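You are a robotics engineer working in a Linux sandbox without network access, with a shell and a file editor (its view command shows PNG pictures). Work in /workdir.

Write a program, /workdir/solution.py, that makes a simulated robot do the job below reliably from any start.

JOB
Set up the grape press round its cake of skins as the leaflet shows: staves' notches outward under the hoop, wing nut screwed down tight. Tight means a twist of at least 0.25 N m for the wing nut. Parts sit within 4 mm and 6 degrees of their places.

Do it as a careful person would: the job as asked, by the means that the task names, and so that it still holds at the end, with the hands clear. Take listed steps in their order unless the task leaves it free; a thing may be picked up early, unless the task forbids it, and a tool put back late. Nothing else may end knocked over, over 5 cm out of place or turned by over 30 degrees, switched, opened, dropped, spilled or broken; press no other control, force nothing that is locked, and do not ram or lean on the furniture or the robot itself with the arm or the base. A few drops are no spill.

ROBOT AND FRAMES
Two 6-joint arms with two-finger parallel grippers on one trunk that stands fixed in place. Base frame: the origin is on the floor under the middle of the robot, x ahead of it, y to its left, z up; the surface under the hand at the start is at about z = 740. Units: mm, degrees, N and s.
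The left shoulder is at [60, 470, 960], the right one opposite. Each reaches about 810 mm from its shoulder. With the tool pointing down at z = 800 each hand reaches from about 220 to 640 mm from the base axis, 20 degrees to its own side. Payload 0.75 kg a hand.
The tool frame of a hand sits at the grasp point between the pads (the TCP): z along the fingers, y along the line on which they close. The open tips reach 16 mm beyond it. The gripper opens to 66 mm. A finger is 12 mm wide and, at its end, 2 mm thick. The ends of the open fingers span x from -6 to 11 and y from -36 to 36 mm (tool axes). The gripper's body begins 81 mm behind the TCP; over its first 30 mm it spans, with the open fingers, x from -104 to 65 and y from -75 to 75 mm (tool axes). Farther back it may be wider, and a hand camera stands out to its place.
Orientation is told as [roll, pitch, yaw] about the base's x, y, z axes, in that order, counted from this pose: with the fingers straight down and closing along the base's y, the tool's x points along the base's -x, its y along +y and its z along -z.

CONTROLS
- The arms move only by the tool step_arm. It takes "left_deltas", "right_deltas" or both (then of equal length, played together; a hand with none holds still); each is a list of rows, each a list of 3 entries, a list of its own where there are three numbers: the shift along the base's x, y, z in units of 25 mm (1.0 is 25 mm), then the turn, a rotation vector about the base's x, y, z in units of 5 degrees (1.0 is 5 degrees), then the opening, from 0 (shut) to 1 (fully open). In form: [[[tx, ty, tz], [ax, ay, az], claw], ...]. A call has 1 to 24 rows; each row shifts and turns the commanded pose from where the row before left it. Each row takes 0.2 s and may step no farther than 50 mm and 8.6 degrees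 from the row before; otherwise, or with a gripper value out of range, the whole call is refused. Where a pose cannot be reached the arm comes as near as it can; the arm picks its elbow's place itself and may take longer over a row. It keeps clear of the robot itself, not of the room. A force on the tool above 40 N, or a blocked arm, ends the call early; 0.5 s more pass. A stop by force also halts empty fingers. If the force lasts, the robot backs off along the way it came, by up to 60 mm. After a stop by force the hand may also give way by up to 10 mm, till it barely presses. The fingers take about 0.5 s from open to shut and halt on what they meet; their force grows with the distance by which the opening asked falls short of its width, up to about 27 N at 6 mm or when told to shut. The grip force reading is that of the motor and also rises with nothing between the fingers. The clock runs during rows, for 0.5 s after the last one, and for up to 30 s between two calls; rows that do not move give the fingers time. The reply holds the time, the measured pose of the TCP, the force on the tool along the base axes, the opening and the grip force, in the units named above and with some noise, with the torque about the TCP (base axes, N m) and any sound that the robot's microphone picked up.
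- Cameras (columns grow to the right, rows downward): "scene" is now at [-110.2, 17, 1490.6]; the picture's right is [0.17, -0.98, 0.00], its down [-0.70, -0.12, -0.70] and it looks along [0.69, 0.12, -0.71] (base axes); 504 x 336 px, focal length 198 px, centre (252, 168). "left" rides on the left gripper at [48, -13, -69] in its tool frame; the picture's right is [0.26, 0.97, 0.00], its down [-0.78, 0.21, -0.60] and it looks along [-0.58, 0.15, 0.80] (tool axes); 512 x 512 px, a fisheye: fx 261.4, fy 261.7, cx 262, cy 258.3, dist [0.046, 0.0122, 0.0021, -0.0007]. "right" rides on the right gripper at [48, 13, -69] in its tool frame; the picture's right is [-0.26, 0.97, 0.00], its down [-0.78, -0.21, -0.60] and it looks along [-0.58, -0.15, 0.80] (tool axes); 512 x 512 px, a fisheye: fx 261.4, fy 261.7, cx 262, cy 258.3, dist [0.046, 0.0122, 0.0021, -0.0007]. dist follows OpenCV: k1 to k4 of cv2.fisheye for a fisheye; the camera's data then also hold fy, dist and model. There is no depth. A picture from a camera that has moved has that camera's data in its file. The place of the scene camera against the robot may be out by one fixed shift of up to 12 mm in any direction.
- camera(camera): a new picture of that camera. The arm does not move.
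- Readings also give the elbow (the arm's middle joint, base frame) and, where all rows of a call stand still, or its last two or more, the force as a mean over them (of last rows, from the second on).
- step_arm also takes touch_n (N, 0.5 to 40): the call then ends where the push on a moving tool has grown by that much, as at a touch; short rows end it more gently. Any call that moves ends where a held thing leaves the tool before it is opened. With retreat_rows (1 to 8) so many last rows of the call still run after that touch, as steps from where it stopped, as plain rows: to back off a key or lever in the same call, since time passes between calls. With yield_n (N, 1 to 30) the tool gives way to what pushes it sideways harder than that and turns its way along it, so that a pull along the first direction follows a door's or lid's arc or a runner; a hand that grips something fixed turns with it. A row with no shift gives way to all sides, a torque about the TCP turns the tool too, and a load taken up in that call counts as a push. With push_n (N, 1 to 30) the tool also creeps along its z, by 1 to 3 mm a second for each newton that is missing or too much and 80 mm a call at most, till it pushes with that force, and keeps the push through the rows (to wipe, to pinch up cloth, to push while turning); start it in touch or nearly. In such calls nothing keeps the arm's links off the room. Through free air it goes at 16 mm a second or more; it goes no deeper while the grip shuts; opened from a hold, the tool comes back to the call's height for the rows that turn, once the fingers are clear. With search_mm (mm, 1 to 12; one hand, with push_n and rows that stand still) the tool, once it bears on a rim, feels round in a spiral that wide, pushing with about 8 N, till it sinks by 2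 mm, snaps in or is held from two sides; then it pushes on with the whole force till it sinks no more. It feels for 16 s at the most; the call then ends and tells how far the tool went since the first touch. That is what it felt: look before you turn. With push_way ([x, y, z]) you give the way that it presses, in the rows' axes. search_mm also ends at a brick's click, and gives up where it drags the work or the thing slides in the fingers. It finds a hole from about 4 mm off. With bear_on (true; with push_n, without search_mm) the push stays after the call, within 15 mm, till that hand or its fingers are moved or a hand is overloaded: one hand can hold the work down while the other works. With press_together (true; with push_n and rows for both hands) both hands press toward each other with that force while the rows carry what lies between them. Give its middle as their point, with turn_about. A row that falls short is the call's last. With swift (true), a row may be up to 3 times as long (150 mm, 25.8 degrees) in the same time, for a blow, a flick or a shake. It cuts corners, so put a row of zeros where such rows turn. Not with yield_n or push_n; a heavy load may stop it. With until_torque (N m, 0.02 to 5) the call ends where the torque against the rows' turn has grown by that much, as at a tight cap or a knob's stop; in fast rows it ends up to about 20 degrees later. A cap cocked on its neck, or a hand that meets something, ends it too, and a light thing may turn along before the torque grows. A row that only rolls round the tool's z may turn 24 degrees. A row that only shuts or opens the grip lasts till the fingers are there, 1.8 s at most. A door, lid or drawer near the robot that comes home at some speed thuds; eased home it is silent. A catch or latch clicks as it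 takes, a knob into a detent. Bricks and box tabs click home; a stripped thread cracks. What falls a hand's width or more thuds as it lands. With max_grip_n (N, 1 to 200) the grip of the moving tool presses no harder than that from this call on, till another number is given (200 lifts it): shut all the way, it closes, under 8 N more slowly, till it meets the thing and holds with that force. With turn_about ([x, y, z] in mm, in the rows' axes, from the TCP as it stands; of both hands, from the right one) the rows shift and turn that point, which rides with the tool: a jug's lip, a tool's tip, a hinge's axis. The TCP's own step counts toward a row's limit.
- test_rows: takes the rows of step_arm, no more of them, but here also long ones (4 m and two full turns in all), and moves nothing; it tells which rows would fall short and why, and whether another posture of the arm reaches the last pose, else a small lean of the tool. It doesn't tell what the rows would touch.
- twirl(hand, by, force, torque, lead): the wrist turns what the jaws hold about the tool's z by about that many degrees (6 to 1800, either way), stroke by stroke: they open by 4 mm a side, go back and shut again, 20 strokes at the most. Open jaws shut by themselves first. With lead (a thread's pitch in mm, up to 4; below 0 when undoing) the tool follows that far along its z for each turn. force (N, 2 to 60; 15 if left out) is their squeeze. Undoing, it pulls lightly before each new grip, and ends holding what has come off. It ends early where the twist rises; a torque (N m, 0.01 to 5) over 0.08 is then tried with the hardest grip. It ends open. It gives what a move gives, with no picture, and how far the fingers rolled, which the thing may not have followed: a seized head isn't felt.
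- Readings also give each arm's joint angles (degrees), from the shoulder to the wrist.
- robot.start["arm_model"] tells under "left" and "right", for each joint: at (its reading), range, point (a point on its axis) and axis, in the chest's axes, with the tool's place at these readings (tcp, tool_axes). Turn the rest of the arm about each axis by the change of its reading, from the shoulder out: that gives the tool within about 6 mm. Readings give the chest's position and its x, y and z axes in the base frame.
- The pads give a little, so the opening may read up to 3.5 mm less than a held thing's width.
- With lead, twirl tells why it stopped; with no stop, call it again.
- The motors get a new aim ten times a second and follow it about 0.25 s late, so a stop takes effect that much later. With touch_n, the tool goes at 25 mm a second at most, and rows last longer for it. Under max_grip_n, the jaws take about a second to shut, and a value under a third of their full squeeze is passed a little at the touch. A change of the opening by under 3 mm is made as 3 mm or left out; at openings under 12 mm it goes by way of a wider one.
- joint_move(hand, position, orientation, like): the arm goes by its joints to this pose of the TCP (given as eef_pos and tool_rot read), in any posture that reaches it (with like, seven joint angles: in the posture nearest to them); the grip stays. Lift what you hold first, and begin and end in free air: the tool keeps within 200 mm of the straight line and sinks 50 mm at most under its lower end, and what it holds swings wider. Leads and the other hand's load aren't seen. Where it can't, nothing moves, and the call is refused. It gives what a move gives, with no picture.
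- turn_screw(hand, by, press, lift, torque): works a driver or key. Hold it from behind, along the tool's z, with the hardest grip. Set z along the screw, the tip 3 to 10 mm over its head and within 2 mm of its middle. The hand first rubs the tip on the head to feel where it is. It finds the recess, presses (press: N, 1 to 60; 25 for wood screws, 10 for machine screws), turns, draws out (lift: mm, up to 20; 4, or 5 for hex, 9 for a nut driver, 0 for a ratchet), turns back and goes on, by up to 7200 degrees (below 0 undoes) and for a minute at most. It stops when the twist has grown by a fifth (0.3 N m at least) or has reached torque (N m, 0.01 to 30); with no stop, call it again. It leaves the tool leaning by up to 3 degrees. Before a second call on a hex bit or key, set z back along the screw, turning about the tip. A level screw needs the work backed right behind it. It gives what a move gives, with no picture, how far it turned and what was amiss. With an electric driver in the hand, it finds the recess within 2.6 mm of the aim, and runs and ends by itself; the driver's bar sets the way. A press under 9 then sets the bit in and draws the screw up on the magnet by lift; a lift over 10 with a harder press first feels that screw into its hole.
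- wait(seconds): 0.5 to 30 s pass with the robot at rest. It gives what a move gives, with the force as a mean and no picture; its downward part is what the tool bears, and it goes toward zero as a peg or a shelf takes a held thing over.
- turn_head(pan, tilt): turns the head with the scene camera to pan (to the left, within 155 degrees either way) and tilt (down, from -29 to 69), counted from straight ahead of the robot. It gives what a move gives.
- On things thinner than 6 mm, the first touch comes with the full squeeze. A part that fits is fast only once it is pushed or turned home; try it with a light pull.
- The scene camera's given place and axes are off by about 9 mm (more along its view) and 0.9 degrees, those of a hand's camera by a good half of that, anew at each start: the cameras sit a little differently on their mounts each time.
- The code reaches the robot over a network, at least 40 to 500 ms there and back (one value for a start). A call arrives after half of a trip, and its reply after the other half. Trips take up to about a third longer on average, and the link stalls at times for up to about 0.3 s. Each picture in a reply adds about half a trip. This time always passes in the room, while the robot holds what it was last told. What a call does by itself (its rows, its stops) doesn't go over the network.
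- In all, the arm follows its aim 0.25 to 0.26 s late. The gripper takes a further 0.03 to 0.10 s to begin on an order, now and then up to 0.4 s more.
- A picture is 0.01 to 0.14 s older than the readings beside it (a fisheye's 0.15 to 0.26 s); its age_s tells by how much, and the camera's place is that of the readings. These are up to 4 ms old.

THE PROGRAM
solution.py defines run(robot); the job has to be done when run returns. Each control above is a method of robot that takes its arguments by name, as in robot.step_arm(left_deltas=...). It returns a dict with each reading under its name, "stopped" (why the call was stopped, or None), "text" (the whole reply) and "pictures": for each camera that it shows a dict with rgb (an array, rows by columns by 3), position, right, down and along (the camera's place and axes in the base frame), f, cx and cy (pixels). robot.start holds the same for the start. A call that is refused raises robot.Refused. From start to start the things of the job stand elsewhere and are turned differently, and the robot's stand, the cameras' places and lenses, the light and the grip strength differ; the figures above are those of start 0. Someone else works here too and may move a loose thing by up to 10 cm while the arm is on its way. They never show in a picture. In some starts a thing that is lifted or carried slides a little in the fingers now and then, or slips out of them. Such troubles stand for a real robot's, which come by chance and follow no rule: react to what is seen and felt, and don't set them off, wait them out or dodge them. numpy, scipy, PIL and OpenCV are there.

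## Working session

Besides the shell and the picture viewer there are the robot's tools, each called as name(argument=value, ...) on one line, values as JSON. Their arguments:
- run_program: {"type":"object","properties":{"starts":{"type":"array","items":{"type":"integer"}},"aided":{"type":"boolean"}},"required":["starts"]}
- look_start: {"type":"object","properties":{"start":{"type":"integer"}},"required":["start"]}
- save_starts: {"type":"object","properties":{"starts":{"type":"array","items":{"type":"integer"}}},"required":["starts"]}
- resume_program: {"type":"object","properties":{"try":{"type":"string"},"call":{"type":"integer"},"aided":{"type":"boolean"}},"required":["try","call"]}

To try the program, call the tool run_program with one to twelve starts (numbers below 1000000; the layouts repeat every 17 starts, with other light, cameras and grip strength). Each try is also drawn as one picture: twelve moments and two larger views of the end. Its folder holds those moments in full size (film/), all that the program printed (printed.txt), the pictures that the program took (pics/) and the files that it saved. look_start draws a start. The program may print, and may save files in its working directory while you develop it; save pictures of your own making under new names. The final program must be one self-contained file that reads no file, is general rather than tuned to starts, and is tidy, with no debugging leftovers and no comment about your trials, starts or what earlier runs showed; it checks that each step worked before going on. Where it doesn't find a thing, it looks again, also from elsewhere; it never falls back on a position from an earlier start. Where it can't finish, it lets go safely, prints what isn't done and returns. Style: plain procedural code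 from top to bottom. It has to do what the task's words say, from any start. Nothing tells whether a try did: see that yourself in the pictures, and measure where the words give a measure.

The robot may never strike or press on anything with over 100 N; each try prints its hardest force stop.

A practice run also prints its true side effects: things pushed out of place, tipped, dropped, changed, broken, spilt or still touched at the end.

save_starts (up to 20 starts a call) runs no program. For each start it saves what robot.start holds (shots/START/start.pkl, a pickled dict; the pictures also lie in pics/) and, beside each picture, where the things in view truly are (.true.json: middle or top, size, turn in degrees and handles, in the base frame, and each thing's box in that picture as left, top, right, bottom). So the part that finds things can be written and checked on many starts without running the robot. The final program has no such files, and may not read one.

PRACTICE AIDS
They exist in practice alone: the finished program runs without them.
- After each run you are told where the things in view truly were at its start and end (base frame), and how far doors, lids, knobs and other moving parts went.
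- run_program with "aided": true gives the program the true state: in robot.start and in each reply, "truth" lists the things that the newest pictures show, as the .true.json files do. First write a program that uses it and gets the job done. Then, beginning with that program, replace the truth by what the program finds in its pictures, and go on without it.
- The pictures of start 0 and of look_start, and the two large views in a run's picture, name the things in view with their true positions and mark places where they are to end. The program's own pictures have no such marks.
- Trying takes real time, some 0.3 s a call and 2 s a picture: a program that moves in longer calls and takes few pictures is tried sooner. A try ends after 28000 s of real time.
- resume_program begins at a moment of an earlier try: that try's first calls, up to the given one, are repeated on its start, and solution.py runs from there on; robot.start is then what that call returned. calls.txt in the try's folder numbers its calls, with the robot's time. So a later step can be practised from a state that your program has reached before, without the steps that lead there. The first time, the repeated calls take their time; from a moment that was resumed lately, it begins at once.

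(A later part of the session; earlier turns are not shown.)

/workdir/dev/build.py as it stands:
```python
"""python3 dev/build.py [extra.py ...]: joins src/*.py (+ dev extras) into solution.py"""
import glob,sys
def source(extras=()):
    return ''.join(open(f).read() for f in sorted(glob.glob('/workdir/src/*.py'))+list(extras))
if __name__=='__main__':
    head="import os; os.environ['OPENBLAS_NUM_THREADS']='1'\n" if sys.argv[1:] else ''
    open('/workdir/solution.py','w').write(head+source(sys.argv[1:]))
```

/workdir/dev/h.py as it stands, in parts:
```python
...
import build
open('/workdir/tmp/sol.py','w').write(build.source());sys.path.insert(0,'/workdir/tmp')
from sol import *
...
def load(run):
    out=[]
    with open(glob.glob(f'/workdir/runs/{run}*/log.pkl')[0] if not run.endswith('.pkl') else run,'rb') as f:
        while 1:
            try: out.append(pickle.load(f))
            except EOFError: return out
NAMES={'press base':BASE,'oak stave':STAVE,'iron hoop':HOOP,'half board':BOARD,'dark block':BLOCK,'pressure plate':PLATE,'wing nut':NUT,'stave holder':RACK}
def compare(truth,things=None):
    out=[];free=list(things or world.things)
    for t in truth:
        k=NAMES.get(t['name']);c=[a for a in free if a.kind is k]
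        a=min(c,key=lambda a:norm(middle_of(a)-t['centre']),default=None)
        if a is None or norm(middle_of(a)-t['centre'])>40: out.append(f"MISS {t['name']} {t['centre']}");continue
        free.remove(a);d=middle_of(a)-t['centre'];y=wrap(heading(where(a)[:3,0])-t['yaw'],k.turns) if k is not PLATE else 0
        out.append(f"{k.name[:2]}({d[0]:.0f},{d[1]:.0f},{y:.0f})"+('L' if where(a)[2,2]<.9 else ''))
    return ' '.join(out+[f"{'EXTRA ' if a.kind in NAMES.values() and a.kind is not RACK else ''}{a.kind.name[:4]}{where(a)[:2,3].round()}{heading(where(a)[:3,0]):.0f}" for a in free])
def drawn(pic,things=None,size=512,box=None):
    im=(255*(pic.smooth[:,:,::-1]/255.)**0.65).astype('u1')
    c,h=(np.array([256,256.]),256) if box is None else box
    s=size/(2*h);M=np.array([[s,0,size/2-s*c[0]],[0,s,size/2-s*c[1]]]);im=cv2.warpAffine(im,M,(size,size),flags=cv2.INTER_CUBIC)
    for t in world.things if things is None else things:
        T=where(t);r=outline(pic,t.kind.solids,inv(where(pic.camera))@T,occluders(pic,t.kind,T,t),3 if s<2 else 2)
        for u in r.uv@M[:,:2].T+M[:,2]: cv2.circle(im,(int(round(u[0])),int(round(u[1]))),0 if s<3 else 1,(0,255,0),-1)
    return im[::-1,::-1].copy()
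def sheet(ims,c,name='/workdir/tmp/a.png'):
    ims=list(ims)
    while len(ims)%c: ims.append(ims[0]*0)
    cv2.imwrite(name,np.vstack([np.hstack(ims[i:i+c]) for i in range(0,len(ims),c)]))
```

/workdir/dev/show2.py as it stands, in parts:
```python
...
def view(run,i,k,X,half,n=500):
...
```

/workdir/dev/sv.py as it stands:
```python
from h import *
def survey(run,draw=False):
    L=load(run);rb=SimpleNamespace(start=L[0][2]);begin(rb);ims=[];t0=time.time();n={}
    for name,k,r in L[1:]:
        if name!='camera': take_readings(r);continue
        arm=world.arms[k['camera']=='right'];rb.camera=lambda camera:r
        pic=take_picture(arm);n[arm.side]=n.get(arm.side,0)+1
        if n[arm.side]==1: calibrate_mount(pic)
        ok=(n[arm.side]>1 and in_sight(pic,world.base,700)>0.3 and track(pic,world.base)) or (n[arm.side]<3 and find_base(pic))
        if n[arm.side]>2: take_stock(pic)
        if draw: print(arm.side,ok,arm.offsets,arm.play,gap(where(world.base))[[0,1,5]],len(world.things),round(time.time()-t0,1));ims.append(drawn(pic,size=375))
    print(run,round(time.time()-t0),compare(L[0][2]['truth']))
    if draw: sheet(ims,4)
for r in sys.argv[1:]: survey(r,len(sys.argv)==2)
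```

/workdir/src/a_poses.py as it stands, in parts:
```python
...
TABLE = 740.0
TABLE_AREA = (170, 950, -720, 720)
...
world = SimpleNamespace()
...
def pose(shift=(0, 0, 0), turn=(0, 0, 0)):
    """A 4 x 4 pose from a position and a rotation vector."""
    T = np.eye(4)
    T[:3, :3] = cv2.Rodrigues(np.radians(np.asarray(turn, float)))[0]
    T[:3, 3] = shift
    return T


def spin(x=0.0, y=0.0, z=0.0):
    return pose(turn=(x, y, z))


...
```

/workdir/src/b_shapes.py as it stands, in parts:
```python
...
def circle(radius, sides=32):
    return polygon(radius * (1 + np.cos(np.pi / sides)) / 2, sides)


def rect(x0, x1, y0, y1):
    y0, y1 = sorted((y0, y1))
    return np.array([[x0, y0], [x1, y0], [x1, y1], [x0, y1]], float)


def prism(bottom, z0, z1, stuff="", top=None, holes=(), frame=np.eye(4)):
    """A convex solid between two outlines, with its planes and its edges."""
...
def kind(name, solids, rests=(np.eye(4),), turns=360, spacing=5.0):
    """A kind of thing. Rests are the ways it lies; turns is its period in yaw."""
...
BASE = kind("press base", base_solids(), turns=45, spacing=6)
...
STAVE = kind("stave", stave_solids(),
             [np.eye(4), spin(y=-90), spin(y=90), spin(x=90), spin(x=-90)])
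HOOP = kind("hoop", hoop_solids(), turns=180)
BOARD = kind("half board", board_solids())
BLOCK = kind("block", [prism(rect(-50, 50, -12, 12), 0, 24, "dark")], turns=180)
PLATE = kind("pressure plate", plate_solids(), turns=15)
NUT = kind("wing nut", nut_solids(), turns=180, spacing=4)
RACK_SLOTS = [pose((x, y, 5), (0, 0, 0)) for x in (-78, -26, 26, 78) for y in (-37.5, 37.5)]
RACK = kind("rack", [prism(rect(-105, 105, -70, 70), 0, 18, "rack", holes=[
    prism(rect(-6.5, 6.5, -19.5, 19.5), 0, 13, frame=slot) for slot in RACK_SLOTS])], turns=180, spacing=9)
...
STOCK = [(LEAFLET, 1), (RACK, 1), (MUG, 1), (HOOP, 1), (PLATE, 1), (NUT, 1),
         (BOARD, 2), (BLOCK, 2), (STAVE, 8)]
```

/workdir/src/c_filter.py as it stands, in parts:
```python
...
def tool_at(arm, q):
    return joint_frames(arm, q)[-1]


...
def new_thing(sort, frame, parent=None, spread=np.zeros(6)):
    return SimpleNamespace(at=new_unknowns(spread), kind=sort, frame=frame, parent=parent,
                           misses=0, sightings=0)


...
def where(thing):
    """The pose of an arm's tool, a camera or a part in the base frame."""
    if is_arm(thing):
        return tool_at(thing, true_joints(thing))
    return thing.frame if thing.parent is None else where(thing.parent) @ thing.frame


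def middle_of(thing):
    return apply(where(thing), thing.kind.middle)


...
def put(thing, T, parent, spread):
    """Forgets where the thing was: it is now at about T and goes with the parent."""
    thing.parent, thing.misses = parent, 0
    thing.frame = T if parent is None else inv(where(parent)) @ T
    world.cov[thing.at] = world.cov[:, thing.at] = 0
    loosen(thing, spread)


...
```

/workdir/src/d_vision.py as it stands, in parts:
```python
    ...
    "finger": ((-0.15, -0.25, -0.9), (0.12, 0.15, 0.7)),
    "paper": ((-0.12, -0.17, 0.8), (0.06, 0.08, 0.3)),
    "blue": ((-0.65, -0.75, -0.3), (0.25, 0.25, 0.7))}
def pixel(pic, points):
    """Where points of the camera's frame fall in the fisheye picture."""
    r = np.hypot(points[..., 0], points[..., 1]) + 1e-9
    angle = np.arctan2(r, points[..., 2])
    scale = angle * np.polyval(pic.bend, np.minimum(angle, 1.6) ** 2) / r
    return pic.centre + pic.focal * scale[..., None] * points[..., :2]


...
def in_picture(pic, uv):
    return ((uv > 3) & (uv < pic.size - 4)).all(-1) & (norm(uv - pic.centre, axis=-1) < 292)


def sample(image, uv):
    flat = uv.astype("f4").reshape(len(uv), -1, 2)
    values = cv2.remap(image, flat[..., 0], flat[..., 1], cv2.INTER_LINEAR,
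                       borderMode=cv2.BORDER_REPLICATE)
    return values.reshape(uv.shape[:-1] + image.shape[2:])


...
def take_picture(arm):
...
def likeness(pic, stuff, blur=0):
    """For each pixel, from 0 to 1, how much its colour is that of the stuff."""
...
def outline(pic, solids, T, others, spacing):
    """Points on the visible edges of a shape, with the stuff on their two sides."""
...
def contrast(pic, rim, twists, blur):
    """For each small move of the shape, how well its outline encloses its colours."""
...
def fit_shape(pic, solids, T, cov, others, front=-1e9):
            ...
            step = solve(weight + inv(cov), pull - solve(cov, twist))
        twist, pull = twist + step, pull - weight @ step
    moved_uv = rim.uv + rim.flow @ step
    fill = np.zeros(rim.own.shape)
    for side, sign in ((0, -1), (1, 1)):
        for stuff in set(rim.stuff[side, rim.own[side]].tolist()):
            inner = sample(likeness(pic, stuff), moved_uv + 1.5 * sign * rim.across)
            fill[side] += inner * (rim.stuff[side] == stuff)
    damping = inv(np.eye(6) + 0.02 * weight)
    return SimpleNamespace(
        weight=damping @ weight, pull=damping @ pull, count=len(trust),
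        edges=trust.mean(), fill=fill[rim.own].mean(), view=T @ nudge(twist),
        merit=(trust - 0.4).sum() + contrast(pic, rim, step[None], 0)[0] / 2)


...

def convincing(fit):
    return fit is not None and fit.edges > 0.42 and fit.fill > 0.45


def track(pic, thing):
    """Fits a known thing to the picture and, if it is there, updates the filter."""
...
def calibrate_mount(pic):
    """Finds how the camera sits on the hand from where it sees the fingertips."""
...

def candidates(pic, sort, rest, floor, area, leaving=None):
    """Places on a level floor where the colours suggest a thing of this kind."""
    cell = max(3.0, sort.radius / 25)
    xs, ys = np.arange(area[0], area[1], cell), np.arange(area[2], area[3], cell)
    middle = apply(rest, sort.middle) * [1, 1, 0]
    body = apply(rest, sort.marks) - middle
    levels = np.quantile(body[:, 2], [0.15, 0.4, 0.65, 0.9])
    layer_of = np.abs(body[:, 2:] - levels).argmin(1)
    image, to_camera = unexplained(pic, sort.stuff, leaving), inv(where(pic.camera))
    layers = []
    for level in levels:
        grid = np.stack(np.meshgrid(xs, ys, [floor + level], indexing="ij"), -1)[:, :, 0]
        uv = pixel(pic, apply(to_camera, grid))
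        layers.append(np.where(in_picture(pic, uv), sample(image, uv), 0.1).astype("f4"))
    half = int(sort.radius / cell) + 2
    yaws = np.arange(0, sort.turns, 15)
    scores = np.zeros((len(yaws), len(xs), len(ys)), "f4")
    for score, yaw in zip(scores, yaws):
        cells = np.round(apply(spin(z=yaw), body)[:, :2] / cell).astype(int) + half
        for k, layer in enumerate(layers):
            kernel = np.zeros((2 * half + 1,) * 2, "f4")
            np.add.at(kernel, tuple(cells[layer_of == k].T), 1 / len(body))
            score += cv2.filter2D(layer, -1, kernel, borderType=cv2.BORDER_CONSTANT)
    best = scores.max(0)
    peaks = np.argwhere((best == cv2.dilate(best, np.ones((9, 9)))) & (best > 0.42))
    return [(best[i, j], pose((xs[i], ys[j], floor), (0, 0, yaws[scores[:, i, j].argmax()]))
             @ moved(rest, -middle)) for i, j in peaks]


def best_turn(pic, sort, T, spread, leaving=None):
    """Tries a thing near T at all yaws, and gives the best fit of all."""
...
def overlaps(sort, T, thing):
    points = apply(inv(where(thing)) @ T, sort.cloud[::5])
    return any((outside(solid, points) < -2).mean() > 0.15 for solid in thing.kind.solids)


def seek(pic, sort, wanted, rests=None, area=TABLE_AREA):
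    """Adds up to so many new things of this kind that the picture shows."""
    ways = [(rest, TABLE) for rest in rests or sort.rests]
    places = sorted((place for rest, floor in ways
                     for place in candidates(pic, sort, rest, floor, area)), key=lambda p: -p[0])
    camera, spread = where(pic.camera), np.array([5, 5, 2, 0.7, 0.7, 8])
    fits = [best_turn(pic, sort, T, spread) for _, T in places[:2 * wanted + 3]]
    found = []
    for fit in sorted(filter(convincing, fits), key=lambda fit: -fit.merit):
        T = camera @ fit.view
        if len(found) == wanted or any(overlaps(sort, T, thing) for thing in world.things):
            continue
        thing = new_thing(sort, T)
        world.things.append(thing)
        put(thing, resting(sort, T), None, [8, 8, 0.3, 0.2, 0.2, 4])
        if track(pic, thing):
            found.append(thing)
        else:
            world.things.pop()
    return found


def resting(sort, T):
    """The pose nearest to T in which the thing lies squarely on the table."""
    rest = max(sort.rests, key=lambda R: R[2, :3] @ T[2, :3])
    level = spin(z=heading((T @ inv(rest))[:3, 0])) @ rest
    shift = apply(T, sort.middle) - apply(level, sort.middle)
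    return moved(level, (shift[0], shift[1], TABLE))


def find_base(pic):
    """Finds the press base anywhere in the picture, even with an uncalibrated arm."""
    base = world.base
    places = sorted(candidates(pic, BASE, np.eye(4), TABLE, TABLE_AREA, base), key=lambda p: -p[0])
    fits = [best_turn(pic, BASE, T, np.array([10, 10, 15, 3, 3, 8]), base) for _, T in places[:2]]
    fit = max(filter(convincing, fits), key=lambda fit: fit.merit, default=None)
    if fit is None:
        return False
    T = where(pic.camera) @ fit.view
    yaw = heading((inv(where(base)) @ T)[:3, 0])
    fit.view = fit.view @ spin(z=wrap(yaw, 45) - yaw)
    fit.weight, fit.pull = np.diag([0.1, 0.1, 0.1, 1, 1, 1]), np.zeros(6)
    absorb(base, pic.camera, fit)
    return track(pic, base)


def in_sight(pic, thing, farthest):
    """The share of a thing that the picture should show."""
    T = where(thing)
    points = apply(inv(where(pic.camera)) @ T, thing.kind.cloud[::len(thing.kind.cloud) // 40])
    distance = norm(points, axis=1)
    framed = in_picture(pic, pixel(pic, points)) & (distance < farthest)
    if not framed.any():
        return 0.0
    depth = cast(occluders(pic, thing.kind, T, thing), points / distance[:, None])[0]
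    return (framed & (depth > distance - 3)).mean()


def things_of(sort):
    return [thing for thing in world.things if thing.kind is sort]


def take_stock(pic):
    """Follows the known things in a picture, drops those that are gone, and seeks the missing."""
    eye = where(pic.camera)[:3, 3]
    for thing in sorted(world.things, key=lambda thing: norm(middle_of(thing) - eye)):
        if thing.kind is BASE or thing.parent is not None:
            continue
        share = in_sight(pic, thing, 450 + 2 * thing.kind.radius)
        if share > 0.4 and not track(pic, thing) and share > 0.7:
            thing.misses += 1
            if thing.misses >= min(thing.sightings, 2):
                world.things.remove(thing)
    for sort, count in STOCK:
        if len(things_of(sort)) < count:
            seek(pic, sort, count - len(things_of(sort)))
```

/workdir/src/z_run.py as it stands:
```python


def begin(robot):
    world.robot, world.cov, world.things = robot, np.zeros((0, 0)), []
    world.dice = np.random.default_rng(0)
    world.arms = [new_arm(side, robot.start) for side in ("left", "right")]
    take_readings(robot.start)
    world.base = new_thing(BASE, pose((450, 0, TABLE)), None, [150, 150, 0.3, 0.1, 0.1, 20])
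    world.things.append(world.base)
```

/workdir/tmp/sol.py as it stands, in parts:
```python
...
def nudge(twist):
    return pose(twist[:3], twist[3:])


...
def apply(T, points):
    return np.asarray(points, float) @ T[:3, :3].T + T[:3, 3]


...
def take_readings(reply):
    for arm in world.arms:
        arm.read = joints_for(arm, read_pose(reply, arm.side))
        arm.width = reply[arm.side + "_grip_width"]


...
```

View /workdir/tmp/a.png

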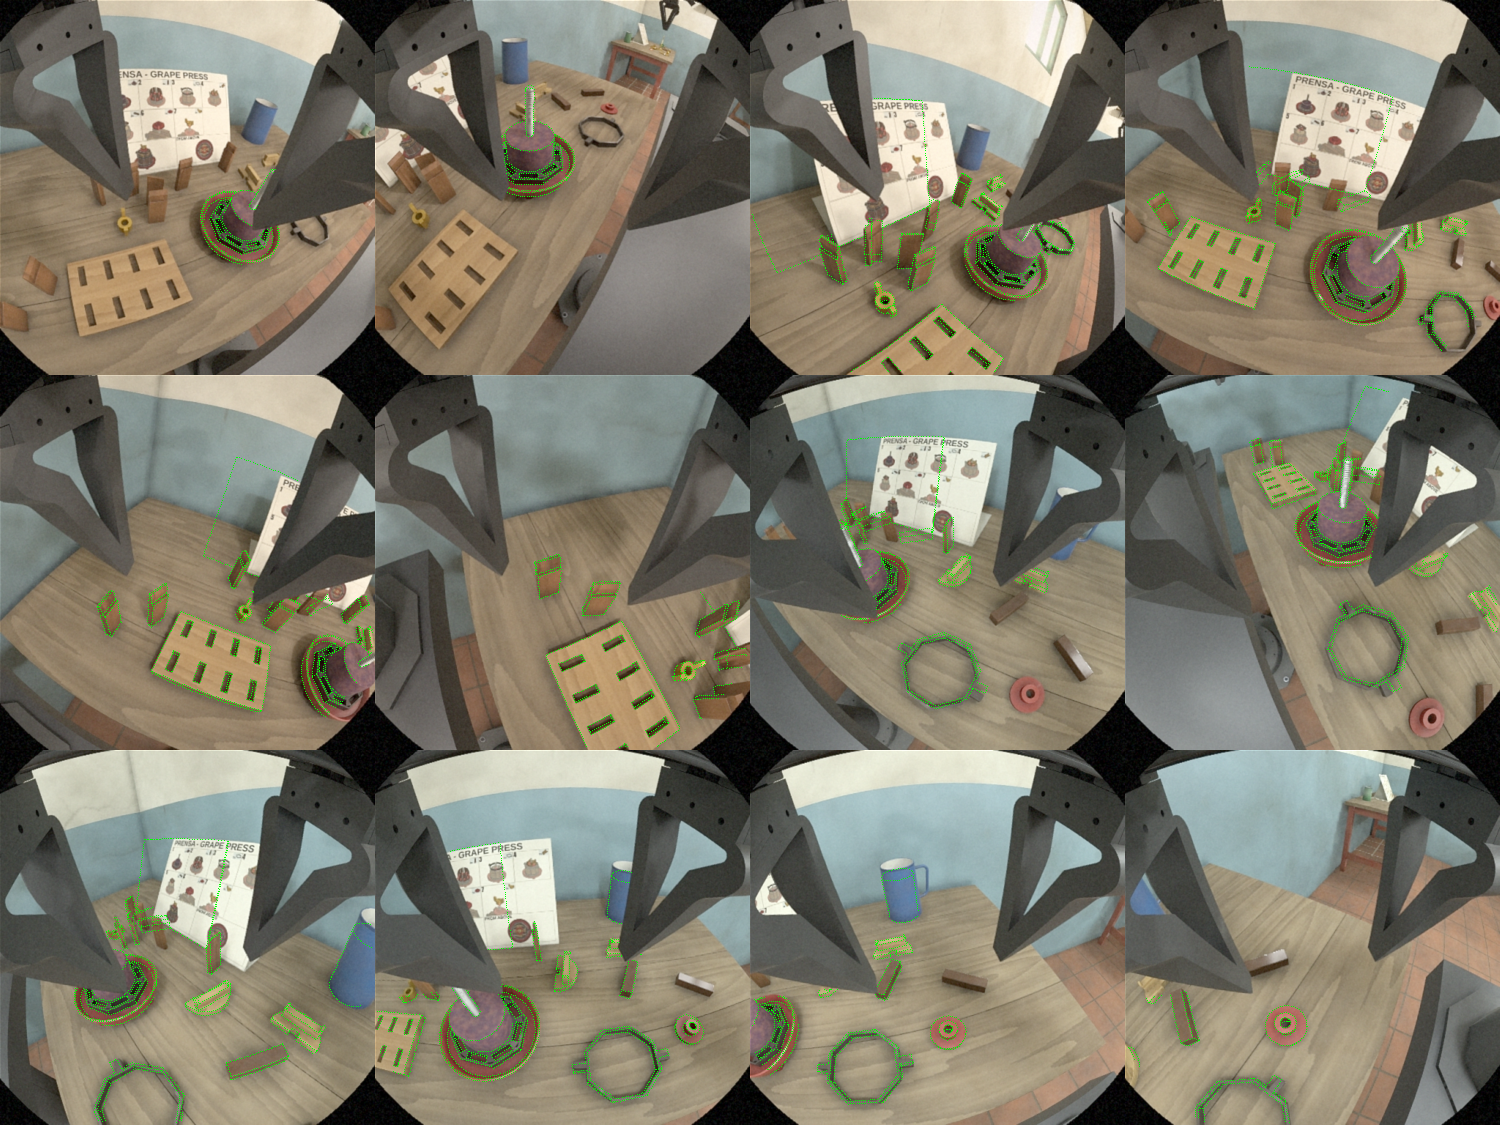

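View /workdir/start0/pics/000_scene.png

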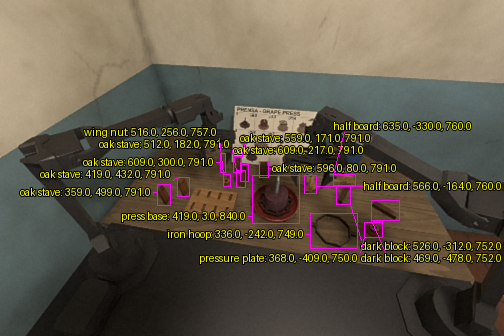

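```bash
cd /workdir; cat > dev/lf.py <<'E'
from h import *
from scipy.optimize import minimize
def views(run):
    L=load(run);rb=SimpleNamespace(start=L[0][2]);begin(rb);n={};P=[]
    sol.STOCK[:]=[(RACK,1),(HOOP,1),(PLATE,1),(NUT,1),(BOARD,2)]
    for name,k,r in L[1:]:
        if name!='camera': take_readings(r);continue
        arm=world.arms[k['camera']=='right'];rb.camera=lambda camera:r
        pic=take_picture(arm);n[arm.side]=n.get(arm.side,0)+1
        if n[arm.side]==1: calibrate_mount(pic)
        ok=(n[arm.side]>1 and in_sight(pic,world.base,700)>0.3 and track(pic,world.base)) or (n[arm.side]<3 and find_base(pic))
        if n[arm.side]>2: take_stock(pic)
        P.append((pic,arm,arm.read.copy(),arm.play.copy()))
    return [(pic,tool_at(arm,rd+arm.offsets+pl)@arm.camera.frame) for pic,arm,rd,pl in P]
def score(P,solids,T,blur):
    s=0
    for pic,C in P:
        rim=outline(pic,solids,inv(C)@T,[(pic.hand,inv(pic.camera.frame))],3)
        if len(rim.uv)>5: s+=contrast(pic,rim,np.zeros((1,6)),blur)[0]
    return s
def leaf(p): return [prism(rect(0,1,-p[3]/2,p[3]/2),p[6],p[4],'paper',frame=spin(y=p[5]))],pose((p[0],p[1],TABLE),(0,0,p[2]))
def mug(p): return [prism(circle(p[2]),0,p[3],'blue')],pose((p[0],p[1],TABLE))
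ims=[]
for run in sys.argv[1:]:
    P=views(run);b=where(world.base)[:2,3]
    best=max(((score(P,*leaf([b[0]+dx,b[1]+dy,yaw,420,280,22,0]),5),b[0]+dx,b[1]+dy,yaw) for dx in range(150,300,25) for dy in (-40,0,40) for yaw in (-8,0,8)))
    p=np.array([*best[1:],420,280,22,0.])
    for blur in (5,1.5):
        p=minimize(lambda p:-score(P,*leaf(p),blur),p,method='Nelder-Mead',options=dict(initial_simplex=np.vstack([p,p+np.diag([8,8,1.5,10,10,2,4])*blur/3]),maxfev=250)).x
    m=[c for pic,C in P[9:11] for c in [0]]
    best=max(((score(P[8:11],*mug([x,y,50,180]),5),x,y) for x in range(600,950,25) for y in range(-650,-150,25)))
    m=np.array([*best[1:],50,180.])
    for blur in (3,1.5):
        m=minimize(lambda p:-score(P,*mug(p),blur),m,method='Nelder-Mead',options=dict(initial_simplex=np.vstack([m,m+np.diag([8,8,4,10])]),maxfev=120)).x
    print(run,b,p,m,flush=True)
    for i in (2,6,9):
        pic,C=P[i];im=pic.smooth[:,:,::-1].astype('u1').copy()
        for sl,T in (leaf(p),mug(m)):
            for u in outline(pic,sl,inv(C)@T,[],3).uv: cv2.circle(im,(int(round(u[0])),int(round(u[1]))),0,(0,255,0),-1)
        ims.append(im[::-1,::-1][:330])
sheet(ims,3)
E
time python3 dev/lf.py 012_start17 012_start19 012_start21
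```

```text
012_start17 [415.4  -9.2] [680.4  37.6  -0.4 422.9 301.2  27.   -2.9] [ 792.6 -411.2   49.7  150.9]
012_start19 [365.9 -11.8] [587.7 -78.1  -0.2 424.2 306.5  28.8   2.9] [ 745.  -447.    46.6  161.1]
012_start21 [505.2 -42.5] [730.9 -62.2  10.  421.6 309.1  29.3   6.4] [ 859.1 -448.9   46.7  183.1]
real	0m49.693s
user	0m48.932s
sys	0m0.642s
```

View /workdir/tmp/a.png

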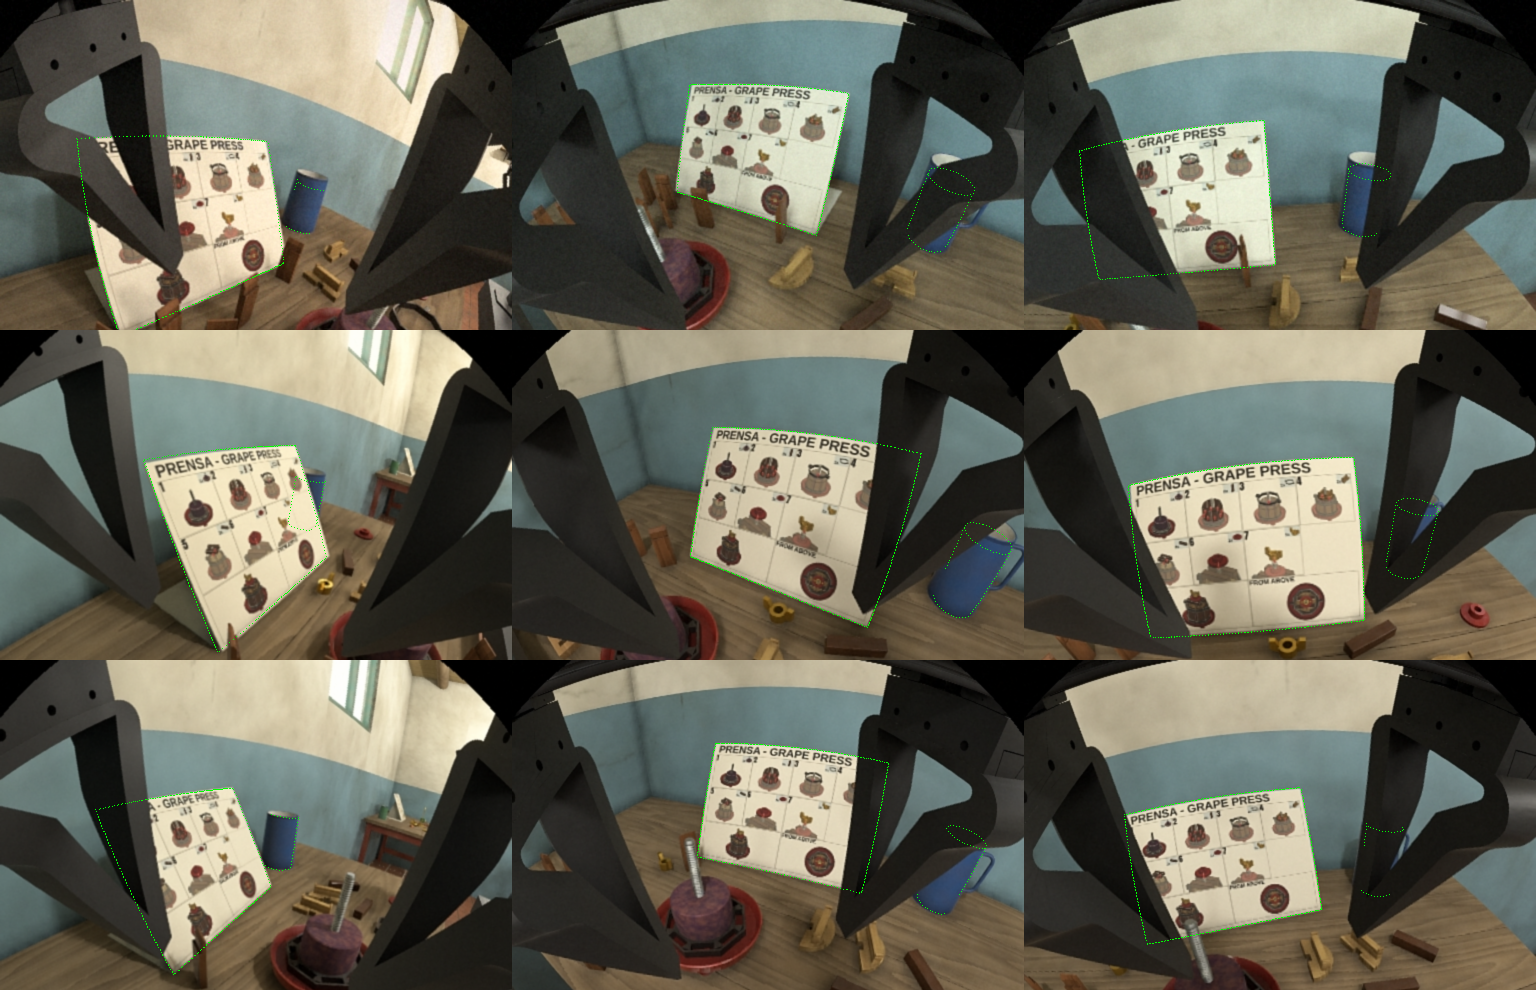

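```bash
cd /workdir; python3 - <<'E'
import re
p='src/b_shapes.py';s=open(p).read()
a=s.index('RACK_SLOTS =')
s=s[:a]+'''RACK_SLOTS = [pose((x, y, 5)) for x in (-78, -26, 26, 78) for y in (-37.5, 37.5)]
RACK_HOLES = [prism(rect(-6.5, 6.5, -19.5, 19.5), 0, 13, frame=slot) for slot in RACK_SLOTS]
RACK = kind("rack", [prism(rect(-105, 105, -70, 70), 0, 18, "rack", holes=RACK_HOLES)],
            turns=180, spacing=9)
LEAFLET = kind("leaflet", [prism(rect(0, 2, -211, 211), 0, 305, "paper", frame=spin(y=29))],
               spacing=10)
JUG = kind("jug", [prism(circle(47), 0, 183, "blue")], turns=15, spacing=10)
PLATFORM = prism(rect(-200, 162, -700, 700), 700, 835)
STOCK = [(LEAFLET, 1), (RACK, 1), (JUG, 1), (HOOP, 1), (PLATE, 1), (NUT, 1),
         (BOARD, 2), (STAVE, 8), (BLOCK, 2)]
'''
open(p,'w').write(s)
p='src/d_vision.py';s=open(p).read()
a=s.index('def seek(');b=s.index('def resting(')
s=s[:a]+'''def seek(pic, sort, wanted):
    """Adds up to so many new things of this kind that the picture shows."""
    camera = where(pic.camera)
    places = sorted(((score - 0.1 * (rest is not sort.rests[0]), T) for rest in sort.rests
                     for score, T in candidates(pic, sort, rest, TABLE, TABLE_AREA)
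                     if norm(T[:3, 3] - camera[:3, 3]) < range_of(sort)), key=lambda p: -p[0])
    doubt = max(5, sort.radius / 12)
    fits = [best_turn(pic, sort, T, np.array([doubt, doubt, 2, 0.7, 0.7, 8]))
            for _, T in places[:2 * wanted + 3]]
    for fit in sorted(filter(convincing, fits), key=lambda fit: -fit.merit):
        T = camera @ fit.view
        if wanted and not any(overlaps(sort, T, thing) for thing in world.things):
            thing = new_thing(sort, T)
            world.things.append(thing)
            put(thing, resting(sort, T), None, [1.6 * doubt, 1.6 * doubt, 0.3, 0.2, 0.2, 4])
            if track(pic, thing):
                wanted -= 1
            else:
                world.things.pop()


def range_of(sort):
    """How far off a thing of this kind can still be made out."""
    return 380 + 2.5 * sort.radius + 300 * (sort is JUG)


'''+s[b:]
a=s.index('def take_stock(')
s=s[:a]+'''def take_stock(pic):
    """Follows the known things in a picture, drops those that are gone, and seeks the missing."""
    eye = where(pic.camera)[:3, 3]
    for thing in sorted(world.things, key=lambda thing: norm(middle_of(thing) - eye)):
        if thing.kind is BASE or thing.parent is not None:
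            continue
        share = in_sight(pic, thing, range_of(thing.kind))
        if share > 0.4 and not track(pic, thing) and share > 0.7:
            thing.misses += 1
            if thing.misses >= min(thing.sightings, 2):
                world.things.remove(thing)
    for sort, count in STOCK:
        missing = count - sum(thing.sightings > 1 for thing in things_of(sort))
        if missing > 0:
            seek(pic, sort, missing)
'''
open(p,'w').write(s)
E
sed -i 's/a.kind.name\[:4\]}{where(a)\[:2,3\].round()}{heading(where(a)\[:3,0\]):.0f}/a.kind.name[:4]}{where(a)[:2,3].round()}{heading(where(a)[:3,0]):.0f}#{a.sightings}/; s/+(.L. if where(a)\[2,2\]<.9 else ..))/+("L" if where(a)[2,2]<.9 else "")+("?" if a.sightings<2 else ""))/' dev/h.py
(python3 dev/sv.py 012_start17 012_start18 012_start19 > tmp/o1 2>&1 & python3 dev/sv.py 012_start20 012_start21 012_start22 > tmp/o2 2>&1; wait); cat tmp/o1 tmp/o2
```

```text
012_start17 32 pr(-5,-14,-1) st(0,-17,-1) st(-3,-17,-1) st(3,-12,-0) st(4,-11,-2) st(-6,-18,-2) st(2,-16,-1) st(-1,-15,-1) st(-1,-16,-3) ho(-10,-13,-1) ha(-8,-17,-1) bl(-11,-17,-1) ha(-10,-20,-1) MISS dark block [470.0, -478.0, 752.0] pr(-14,-14,0) wi(0,-15,-1) leaf[674.  37.]-1#4 rack[382. 276.]89#5 EXTRA stav[594. 277.]82#1 EXTRA stav[594.  46.]-174#1 EXTRA stav[673. 148.]49#1 EXTRA stav[194. 307.]82#1 EXTRA stav[188. 434.]179#1 EXTRA bloc[200. 355.]89#1 jug[ 788. -420.]-1#1 EXTRA bloc[ 173. -401.]88#1
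012_start18 41 pr(1,2,0) st(-2,4,-0) st(2,4,-0) st(0,2,1) st(-0,4,1) st(-3,5,1) st(-1,5,1) st(-0,4,1) st(-0,4,-1)? ho(3,1,1) ha(4,3,0) bl(3,1,0) ha(5,2,0)? MISS dark block [419.0, -475.0, 752.0] pr(4,1,0)? wi(-1,4,1) leaf[702.   8.]-0#4 rack[431. 241.]90#5 EXTRA stav[720. 357.]165#1 EXTRA stav[241. 263.]89#1 EXTRA bloc[247. 192.]90#1 jug[ 855. -428.]1#2 EXTRA stav[ 243. -140.]100#1 EXTRA bloc[212. -45.]-179#1 EXTRA bloc[ 249. -253.]-90#2
012_start19 41 pr(-4,-2,-0) st(-4,-0,-0) st(-5,-0,-0) st(-3,-0,-0) st(-4,0,-0) st(-6,-1,2)? st(-4,-1,-0) st(-4,-0,-0) st(-4,-0,-0) ho(-5,-2,-0) ha(-5,-2,0) bl(-5,-3,0) ha(-4,-4,-0) bl(-6,-4,-0)? pr(-5,-5,0)? wi(-4,-3,-0) leaf[587. -77.]-0#4 rack[300. 260.]-92#4 jug[ 744. -450.]0#1
Traceback (most recent call last):
  File "/workdir/dev/sv.py", line 1, in <module>
    from h import *
  File "/workdir/dev/h.py", line 8, in <module>
    cv2.setNumThreads(1)
    ^^^
NameError: name 'cv2' is not defined
```

```bash
cd /workdir; python3 - <<'E'
p='dev/h.py';s=open(p).read()
s=s.replace("open('/workdir/tmp/sol.py','w').write(build.source());sys.path.insert(0,'/workdir/tmp')","open(f'/workdir/tmp/sol{os.getpid()}','w').write(build.source());os.replace(f'/workdir/tmp/sol{os.getpid()}','/workdir/tmp/sol.py');sys.path.insert(0,'/workdir/tmp')")
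open(p,'w').write(s)
p='src/d_vision.py';s=open(p).read()
s=s.replace('''    damping = inv(np.eye(6) + 0.02 * weight)
    return SimpleNamespace(
        weight=damping @ weight, pull=damping @ pull, count=len(trust),
        edges=trust.mean(), fill=fill[rim.own].mean(), view=T @ nudge(twist),
        merit=(trust - 0.4).sum() + contrast(pic, rim, step[None], 0)[0] / 2)''','''    damping = inv(np.eye(6) + 0.02 * weight)
    enclosed = contrast(pic, rim, step[None], 0)[0]
    return SimpleNamespace(
        weight=damping @ weight, pull=damping @ pull, count=len(trust), view=T @ nudge(twist),
        edges=trust.mean(), fill=fill[rim.own].mean(), standout=enclosed / len(trust),
        merit=(trust - 0.4).sum() + enclosed / 2)''')
open(p,'w').write(s)
E
cat > dev/st.py <<'E'
from h import *
rows=[];ims=[]
def survey(run):
    L=load(run);rb=SimpleNamespace(start=L[0][2]);begin(rb);n={};truth=L[0][2]['truth']
    tb=[t for t in truth if t['name']=='press base'][0]
    orig=sol.fit_thing
    def ft(pic,thing,*a):
        f=orig(pic,thing,*a)
        if f is not None and thing.kind in (STAVE,BLOCK,PLATE,NUT,BOARD,HOOP):
            off=where(world.base)[:2,3]-tb['centre'][:2];p=apply(where(pic.camera)@f.view,thing.kind.middle)
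            d=min(norm(p-np.r_[off,0]-t['centre']) for t in truth if NAMES.get(t['name']) is thing.kind)
            rows.append((thing.kind.name,d<14,f.edges,f.fill,f.standout,f.count,norm(f.view[:3,3])))
            if d>=14 and convincing(f) or d<14 and not convincing(f):
                im=drawn(pic,[thing],110,(pixel(pic,apply(f.view,thing.kind.middle)),45));cv2.putText(im,f"{'FT'[int(d<14)]}{thing.kind.name[:2]} {f.edges*100:.0f} {f.fill*100:.0f} {f.standout*100:.0f}",(1,10),0,.36,(255,255,0));ims.append(im)
        return f
    sol.fit_thing=ft
    for name,k,r in L[1:]:
        if name!='camera': take_readings(r);continue
        arm=world.arms[k['camera']=='right'];rb.camera=lambda camera:r
        pic=take_picture(arm);n[arm.side]=n.get(arm.side,0)+1
        if n[arm.side]==1: calibrate_mount(pic)
        ok=(n[arm.side]>1 and in_sight(pic,world.base,700)>0.3 and track(pic,world.base)) or (n[arm.side]<3 and find_base(pic))
        if n[arm.side]>2: take_stock(pic)
    sol.fit_thing=orig
    print(run,compare(truth))
for r in sys.argv[2:]: survey(r)
pickle.dump((rows,ims),open(f'tmp/st{sys.argv[1]}.pkl','wb'))
E
cat > dev/st2.py <<'E'
from h import *
R=[];I=[]
for k in '12': a,b=pickle.load(open(f'tmp/st{k}.pkl','rb'));R+=a;I+=b
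np.set_printoptions(precision=2)
for k in sorted({r[0] for r in R}):
    for t in (True,False):
        a=np.array([r[2:] for r in R if r[0]==k and r[1]==t])
        if len(a): print(k,t,len(a),*[np.quantile(a[:,i],[.05,.25,.5,.75,.95]) for i in range(3)])
sheet(I[:126],14)
E
(python3 dev/st.py 1 012_start17 012_start18 012_start19 > tmp/o1 2>&1 & python3 dev/st.py 2 012_start20 012_start21 012_start22 > tmp/o2 2>&1; wait); cat tmp/o2; python3 dev/st2.py
```

```text
012_start20 pr(3,-4,-0) st(4,-4,-0) st(2,-4,0) st(4,-4,-0) st(3,-3,-0)? st(4,-3,-0) st(4,-3,-1) st(4,-3,-0) st(4,-3,0) ho(2,-4,-1) ha(2,-5,0) bl(14,-7,-1) ha(1,-5,-1) bl(-2,-4,-1) pr(-1,-5,0) wi(4,-4,0)? leaf[677. -68.]5#4 rack[386. 235.]-90#5 EXTRA stav[189. 333.]1#1 EXTRA stav[208. 395.]179#1 EXTRA stav[ 203. -392.]179#1
012_start21 pr(6,-3,-0) st(6,-2,-1) st(6,-2,-0) st(6,-2,1) st(5,-2,-1) st(6,-2,-1) st(6,-2,0) st(5,-2,-0) MISS oak stave [648.0, 127.0, 791.0] ho(6,-4,0) ha(7,-4,0) bl(6,-4,0) ha(7,-4,-1) MISS dark block [599.0, -432.0, 752.0] pr(6,-5,0) wi(6,-1,0)? leaf[738. -62.]10#4 rack[438. 236.]90#5 EXTRA bloc[698.  86.]138#1 EXTRA bloc[254. 256.]90#1 jug[ 857. -435.]0#2 EXTRA bloc[ 252. -306.]-90#2 EXTRA stav[ 195. -354.]-173#1
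012_start22 pr(2,-1,-0) st(1,-0,-0) st(1,-0,1) st(1,-0,-1) st(1,1,-0) st(1,2,0) st(1,0,-0) st(1,1,4)? st(1,1,1) ho(2,-1,0) ha(2,-1,0) bl(3,-1,0) ha(3,-1,-0) bl(3,-2,-0) pr(2,-2,0) wi(1,1,0)? rack[432. 338.]90#5 leaf[707.  78.]-2#4 EXTRA bloc[249.  33.]-90#2 EXTRA stav[ 237. -263.]-90#1
block True 26 [0.47 0.7  0.76 0.79 0.85] [0.58 0.71 0.76 0.86 0.94] [0.21 0.29 0.39 0.47 0.52]
block False 27 [0.21 0.37 0.47 0.56 0.64] [0.51 0.65 0.82 0.92 0.98] [0.06 0.11 0.21 0.3  0.35]
half board True 33 [0.63 0.71 0.75 0.77 0.79] [0.75 0.83 0.9  0.94 0.95] [0.14 0.2  0.23 0.25 0.28]
hoop True 25 [0.52 0.66 0.69 0.73 0.75] [0.59 0.7  0.74 0.8  0.88] [0.01 0.04 0.06 0.07 0.08]
pressure plate True 11 [0.69 0.71 0.74 0.77 0.81] [0.71 0.73 0.77 0.82 0.83] [0.26 0.27 0.29 0.33 0.37]
stave True 131 [0.59 0.65 0.7  0.74 0.79] [0.55 0.68 0.77 0.83 0.92] [0.19 0.28 0.37 0.44 0.54]
stave False 72 [0.13 0.27 0.43 0.51 0.68] [0.17 0.38 0.62 0.76 0.88] [0.01 0.08 0.2  0.28 0.44]
wing nut True 9 [0.63 0.71 0.72 0.74 0.74] [0.59 0.62 0.67 0.69 0.75] [0.21 0.27 0.28 0.3  0.35]
```

View /workdir/tmp/a.png

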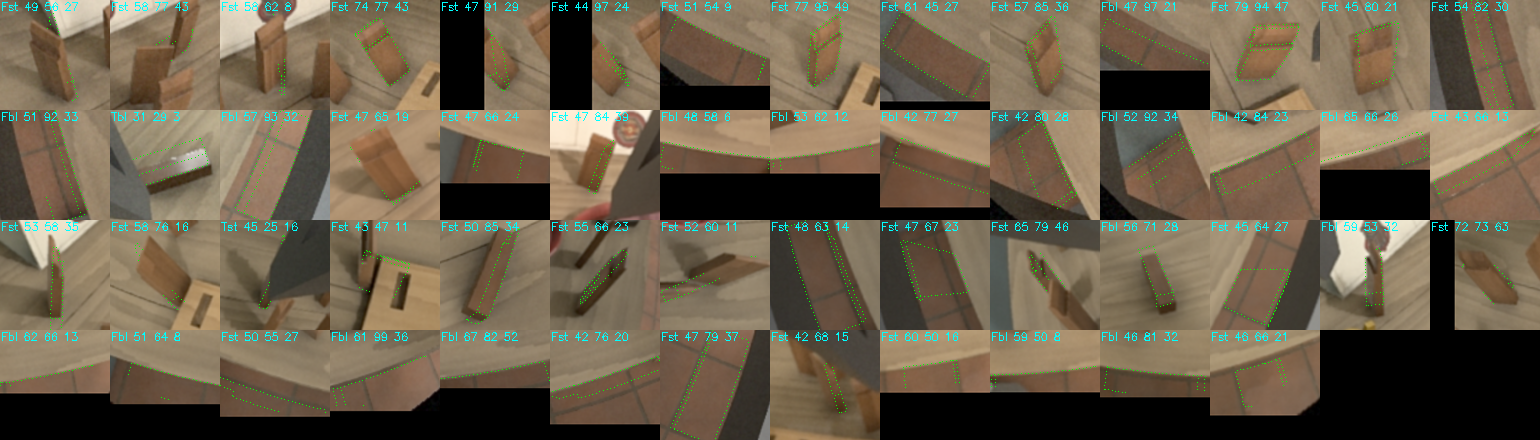

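```bash
cd /workdir; python3 - <<'E'
p='src/d_vision.py';s=open(p).read()
s=s.replace('''    "paper": (''','''    "table": ((0, 0, 0), (0.05, 0.1, 0.6)),
    "paper": (''')
s=s.replace('''def convincing(fit):
    return fit is not None and fit.edges > 0.42 and fit.fill > 0.45
''','''def convincing(fit, edges=0.46):
    return fit is not None and fit.edges > edges and fit.fill > 0.45
''')
s=s.replace('''candidates(pic, sort, rest, TABLE, TABLE_AREA)
''','''candidates(pic, sort, rest, area)
''')
s=s.replace('''    camera = where(pic.camera)
    places = sorted(((score''','''    camera, area = where(pic.camera), (world.table_edge, *TABLE_AREA[1:])
    places = sorted(((score''')
s=s.replace("candidates(pic, BASE, np.eye(4), TABLE, TABLE_AREA, base)","candidates(pic, BASE, np.eye(4), TABLE_AREA, base)")
s=s.replace('''def candidates(pic, sort, rest, floor, area, leaving=None):
    """Places on a level floor where''','''def candidates(pic, sort, rest, area, leaving=None):
    """Places on the table where''').replace("[floor + level]","[TABLE + level]").replace("ys[j], floor)","ys[j], TABLE)")
s=s.replace('''    for fit in sorted(filter(convincing, fits), key=lambda fit: -fit.merit):
        T = camera @ fit.view
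        if wanted and not any(overlaps(sort, T, thing) for thing in world.things):''','''    for fit in sorted((fit for fit in fits if convincing(fit, 0.56)), key=lambda fit: -fit.merit):
        T = camera @ fit.view
        on_table = apply(T, sort.middle)[0] > world.table_edge
        if wanted and on_table and not any(overlaps(sort, T, thing) for thing in world.things):''')
s=s.replace('''def in_sight(''','''def note_table_edge(pic):
    """Adds to the evidence for where, ahead of the robot, the table's colour begins."""
    grid = np.moveaxis(np.mgrid[130:430:3, -450:450:10, TABLE:TABLE + 1][..., 0], 0, -1)
    uv = pixel(pic, apply(inv(where(pic.camera)), grid))
    wood = np.where(in_picture(pic, uv), sample(likeness(pic, "table"), uv), np.nan)
    world.edge_votes = world.edge_votes + np.nansum(wood[4:] - wood[:-4], 1)
    world.table_edge = grid[2 + world.edge_votes.argmax(), 0, 0]


def in_sight(''')
s=s.replace('''    for sort, count in STOCK:
        missing''','''    note_table_edge(pic)
    for sort, count in STOCK:
        missing''')
s=s.replace(" standout=enclosed / len(trust),","")
open(p,'w').write(s)
p='src/z_run.py';s=open(p).read()
s=s.replace("    world.dice =","    world.edge_votes, world.table_edge = 0, TABLE_AREA[0]\n    world.dice =")
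open(p,'w').write(s)
E
sed -i 's/print(run,round(time.time()-t0),/print(run,round(time.time()-t0),world.table_edge-round(where(world.base)[0,3]),/' dev/sv.py
python3 dev/build.py dev/rec.py 2>&1; head -c 300 dev/rec.py; echo; python3 dev/build.py dev/rec.py dev/t_survey.py; tail -20 solution.py
```

```text
import pickle,time
np.set_printoptions(precision=1,suppress=True,linewidth=170)
class Recorder:
    def __init__(s,robot): s.r=robot;s.start=robot.start;s.Refused=robot.Refused;s.f=open('log.pkl','wb');s.n=0;s.put('start',{},robot.start)
    def put(s,*e): pickle.dump(e,s.f);s.f.flush()
    def __
class Recorder:
    def __init__(s,robot): s.r=robot;s.start=robot.start;s.Refused=robot.Refused;s.f=open('log.pkl','wb');s.n=0;s.put('start',{},robot.start)
    def put(s,*e): pickle.dump(e,s.f);s.f.flush()
    def __getattr__(s,name):
        def call(**k):
            r=getattr(s.r,name)(**k);s.n+=1;s.put(name,k,r);s.last=r;return r
        return call
VIEWS=[((330,250,1060),-45,10),((250,200,1010),-80,0),((450,280,1030),-65,20),((330,130,1060),-10,15),((300,380,1040),0,15),((330,400,1000),45,5)]
def run(robot):
    begin(Recorder(robot))
    def hop(arm,p,az,lean):
        s=-arm.signs[0];T=pointing(np.array(p)*[1,s,1],az*s,lean);assert reachable(arm,T),p
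        a,b=true_joints(arm),joints_for(arm,T)
        r=follow(arm,np.linspace(a,b,int(np.abs(b-a).max()/5)+2)[1:])
        if r:print(r)
    hop(world.arms[1],(280,420,1080),0,0)
    for arm in world.arms:
        for v in VIEWS:
            hop(arm,*v);world.robot.camera(camera=arm.side)
        hop(arm,(280,420,1080),0,0)
```

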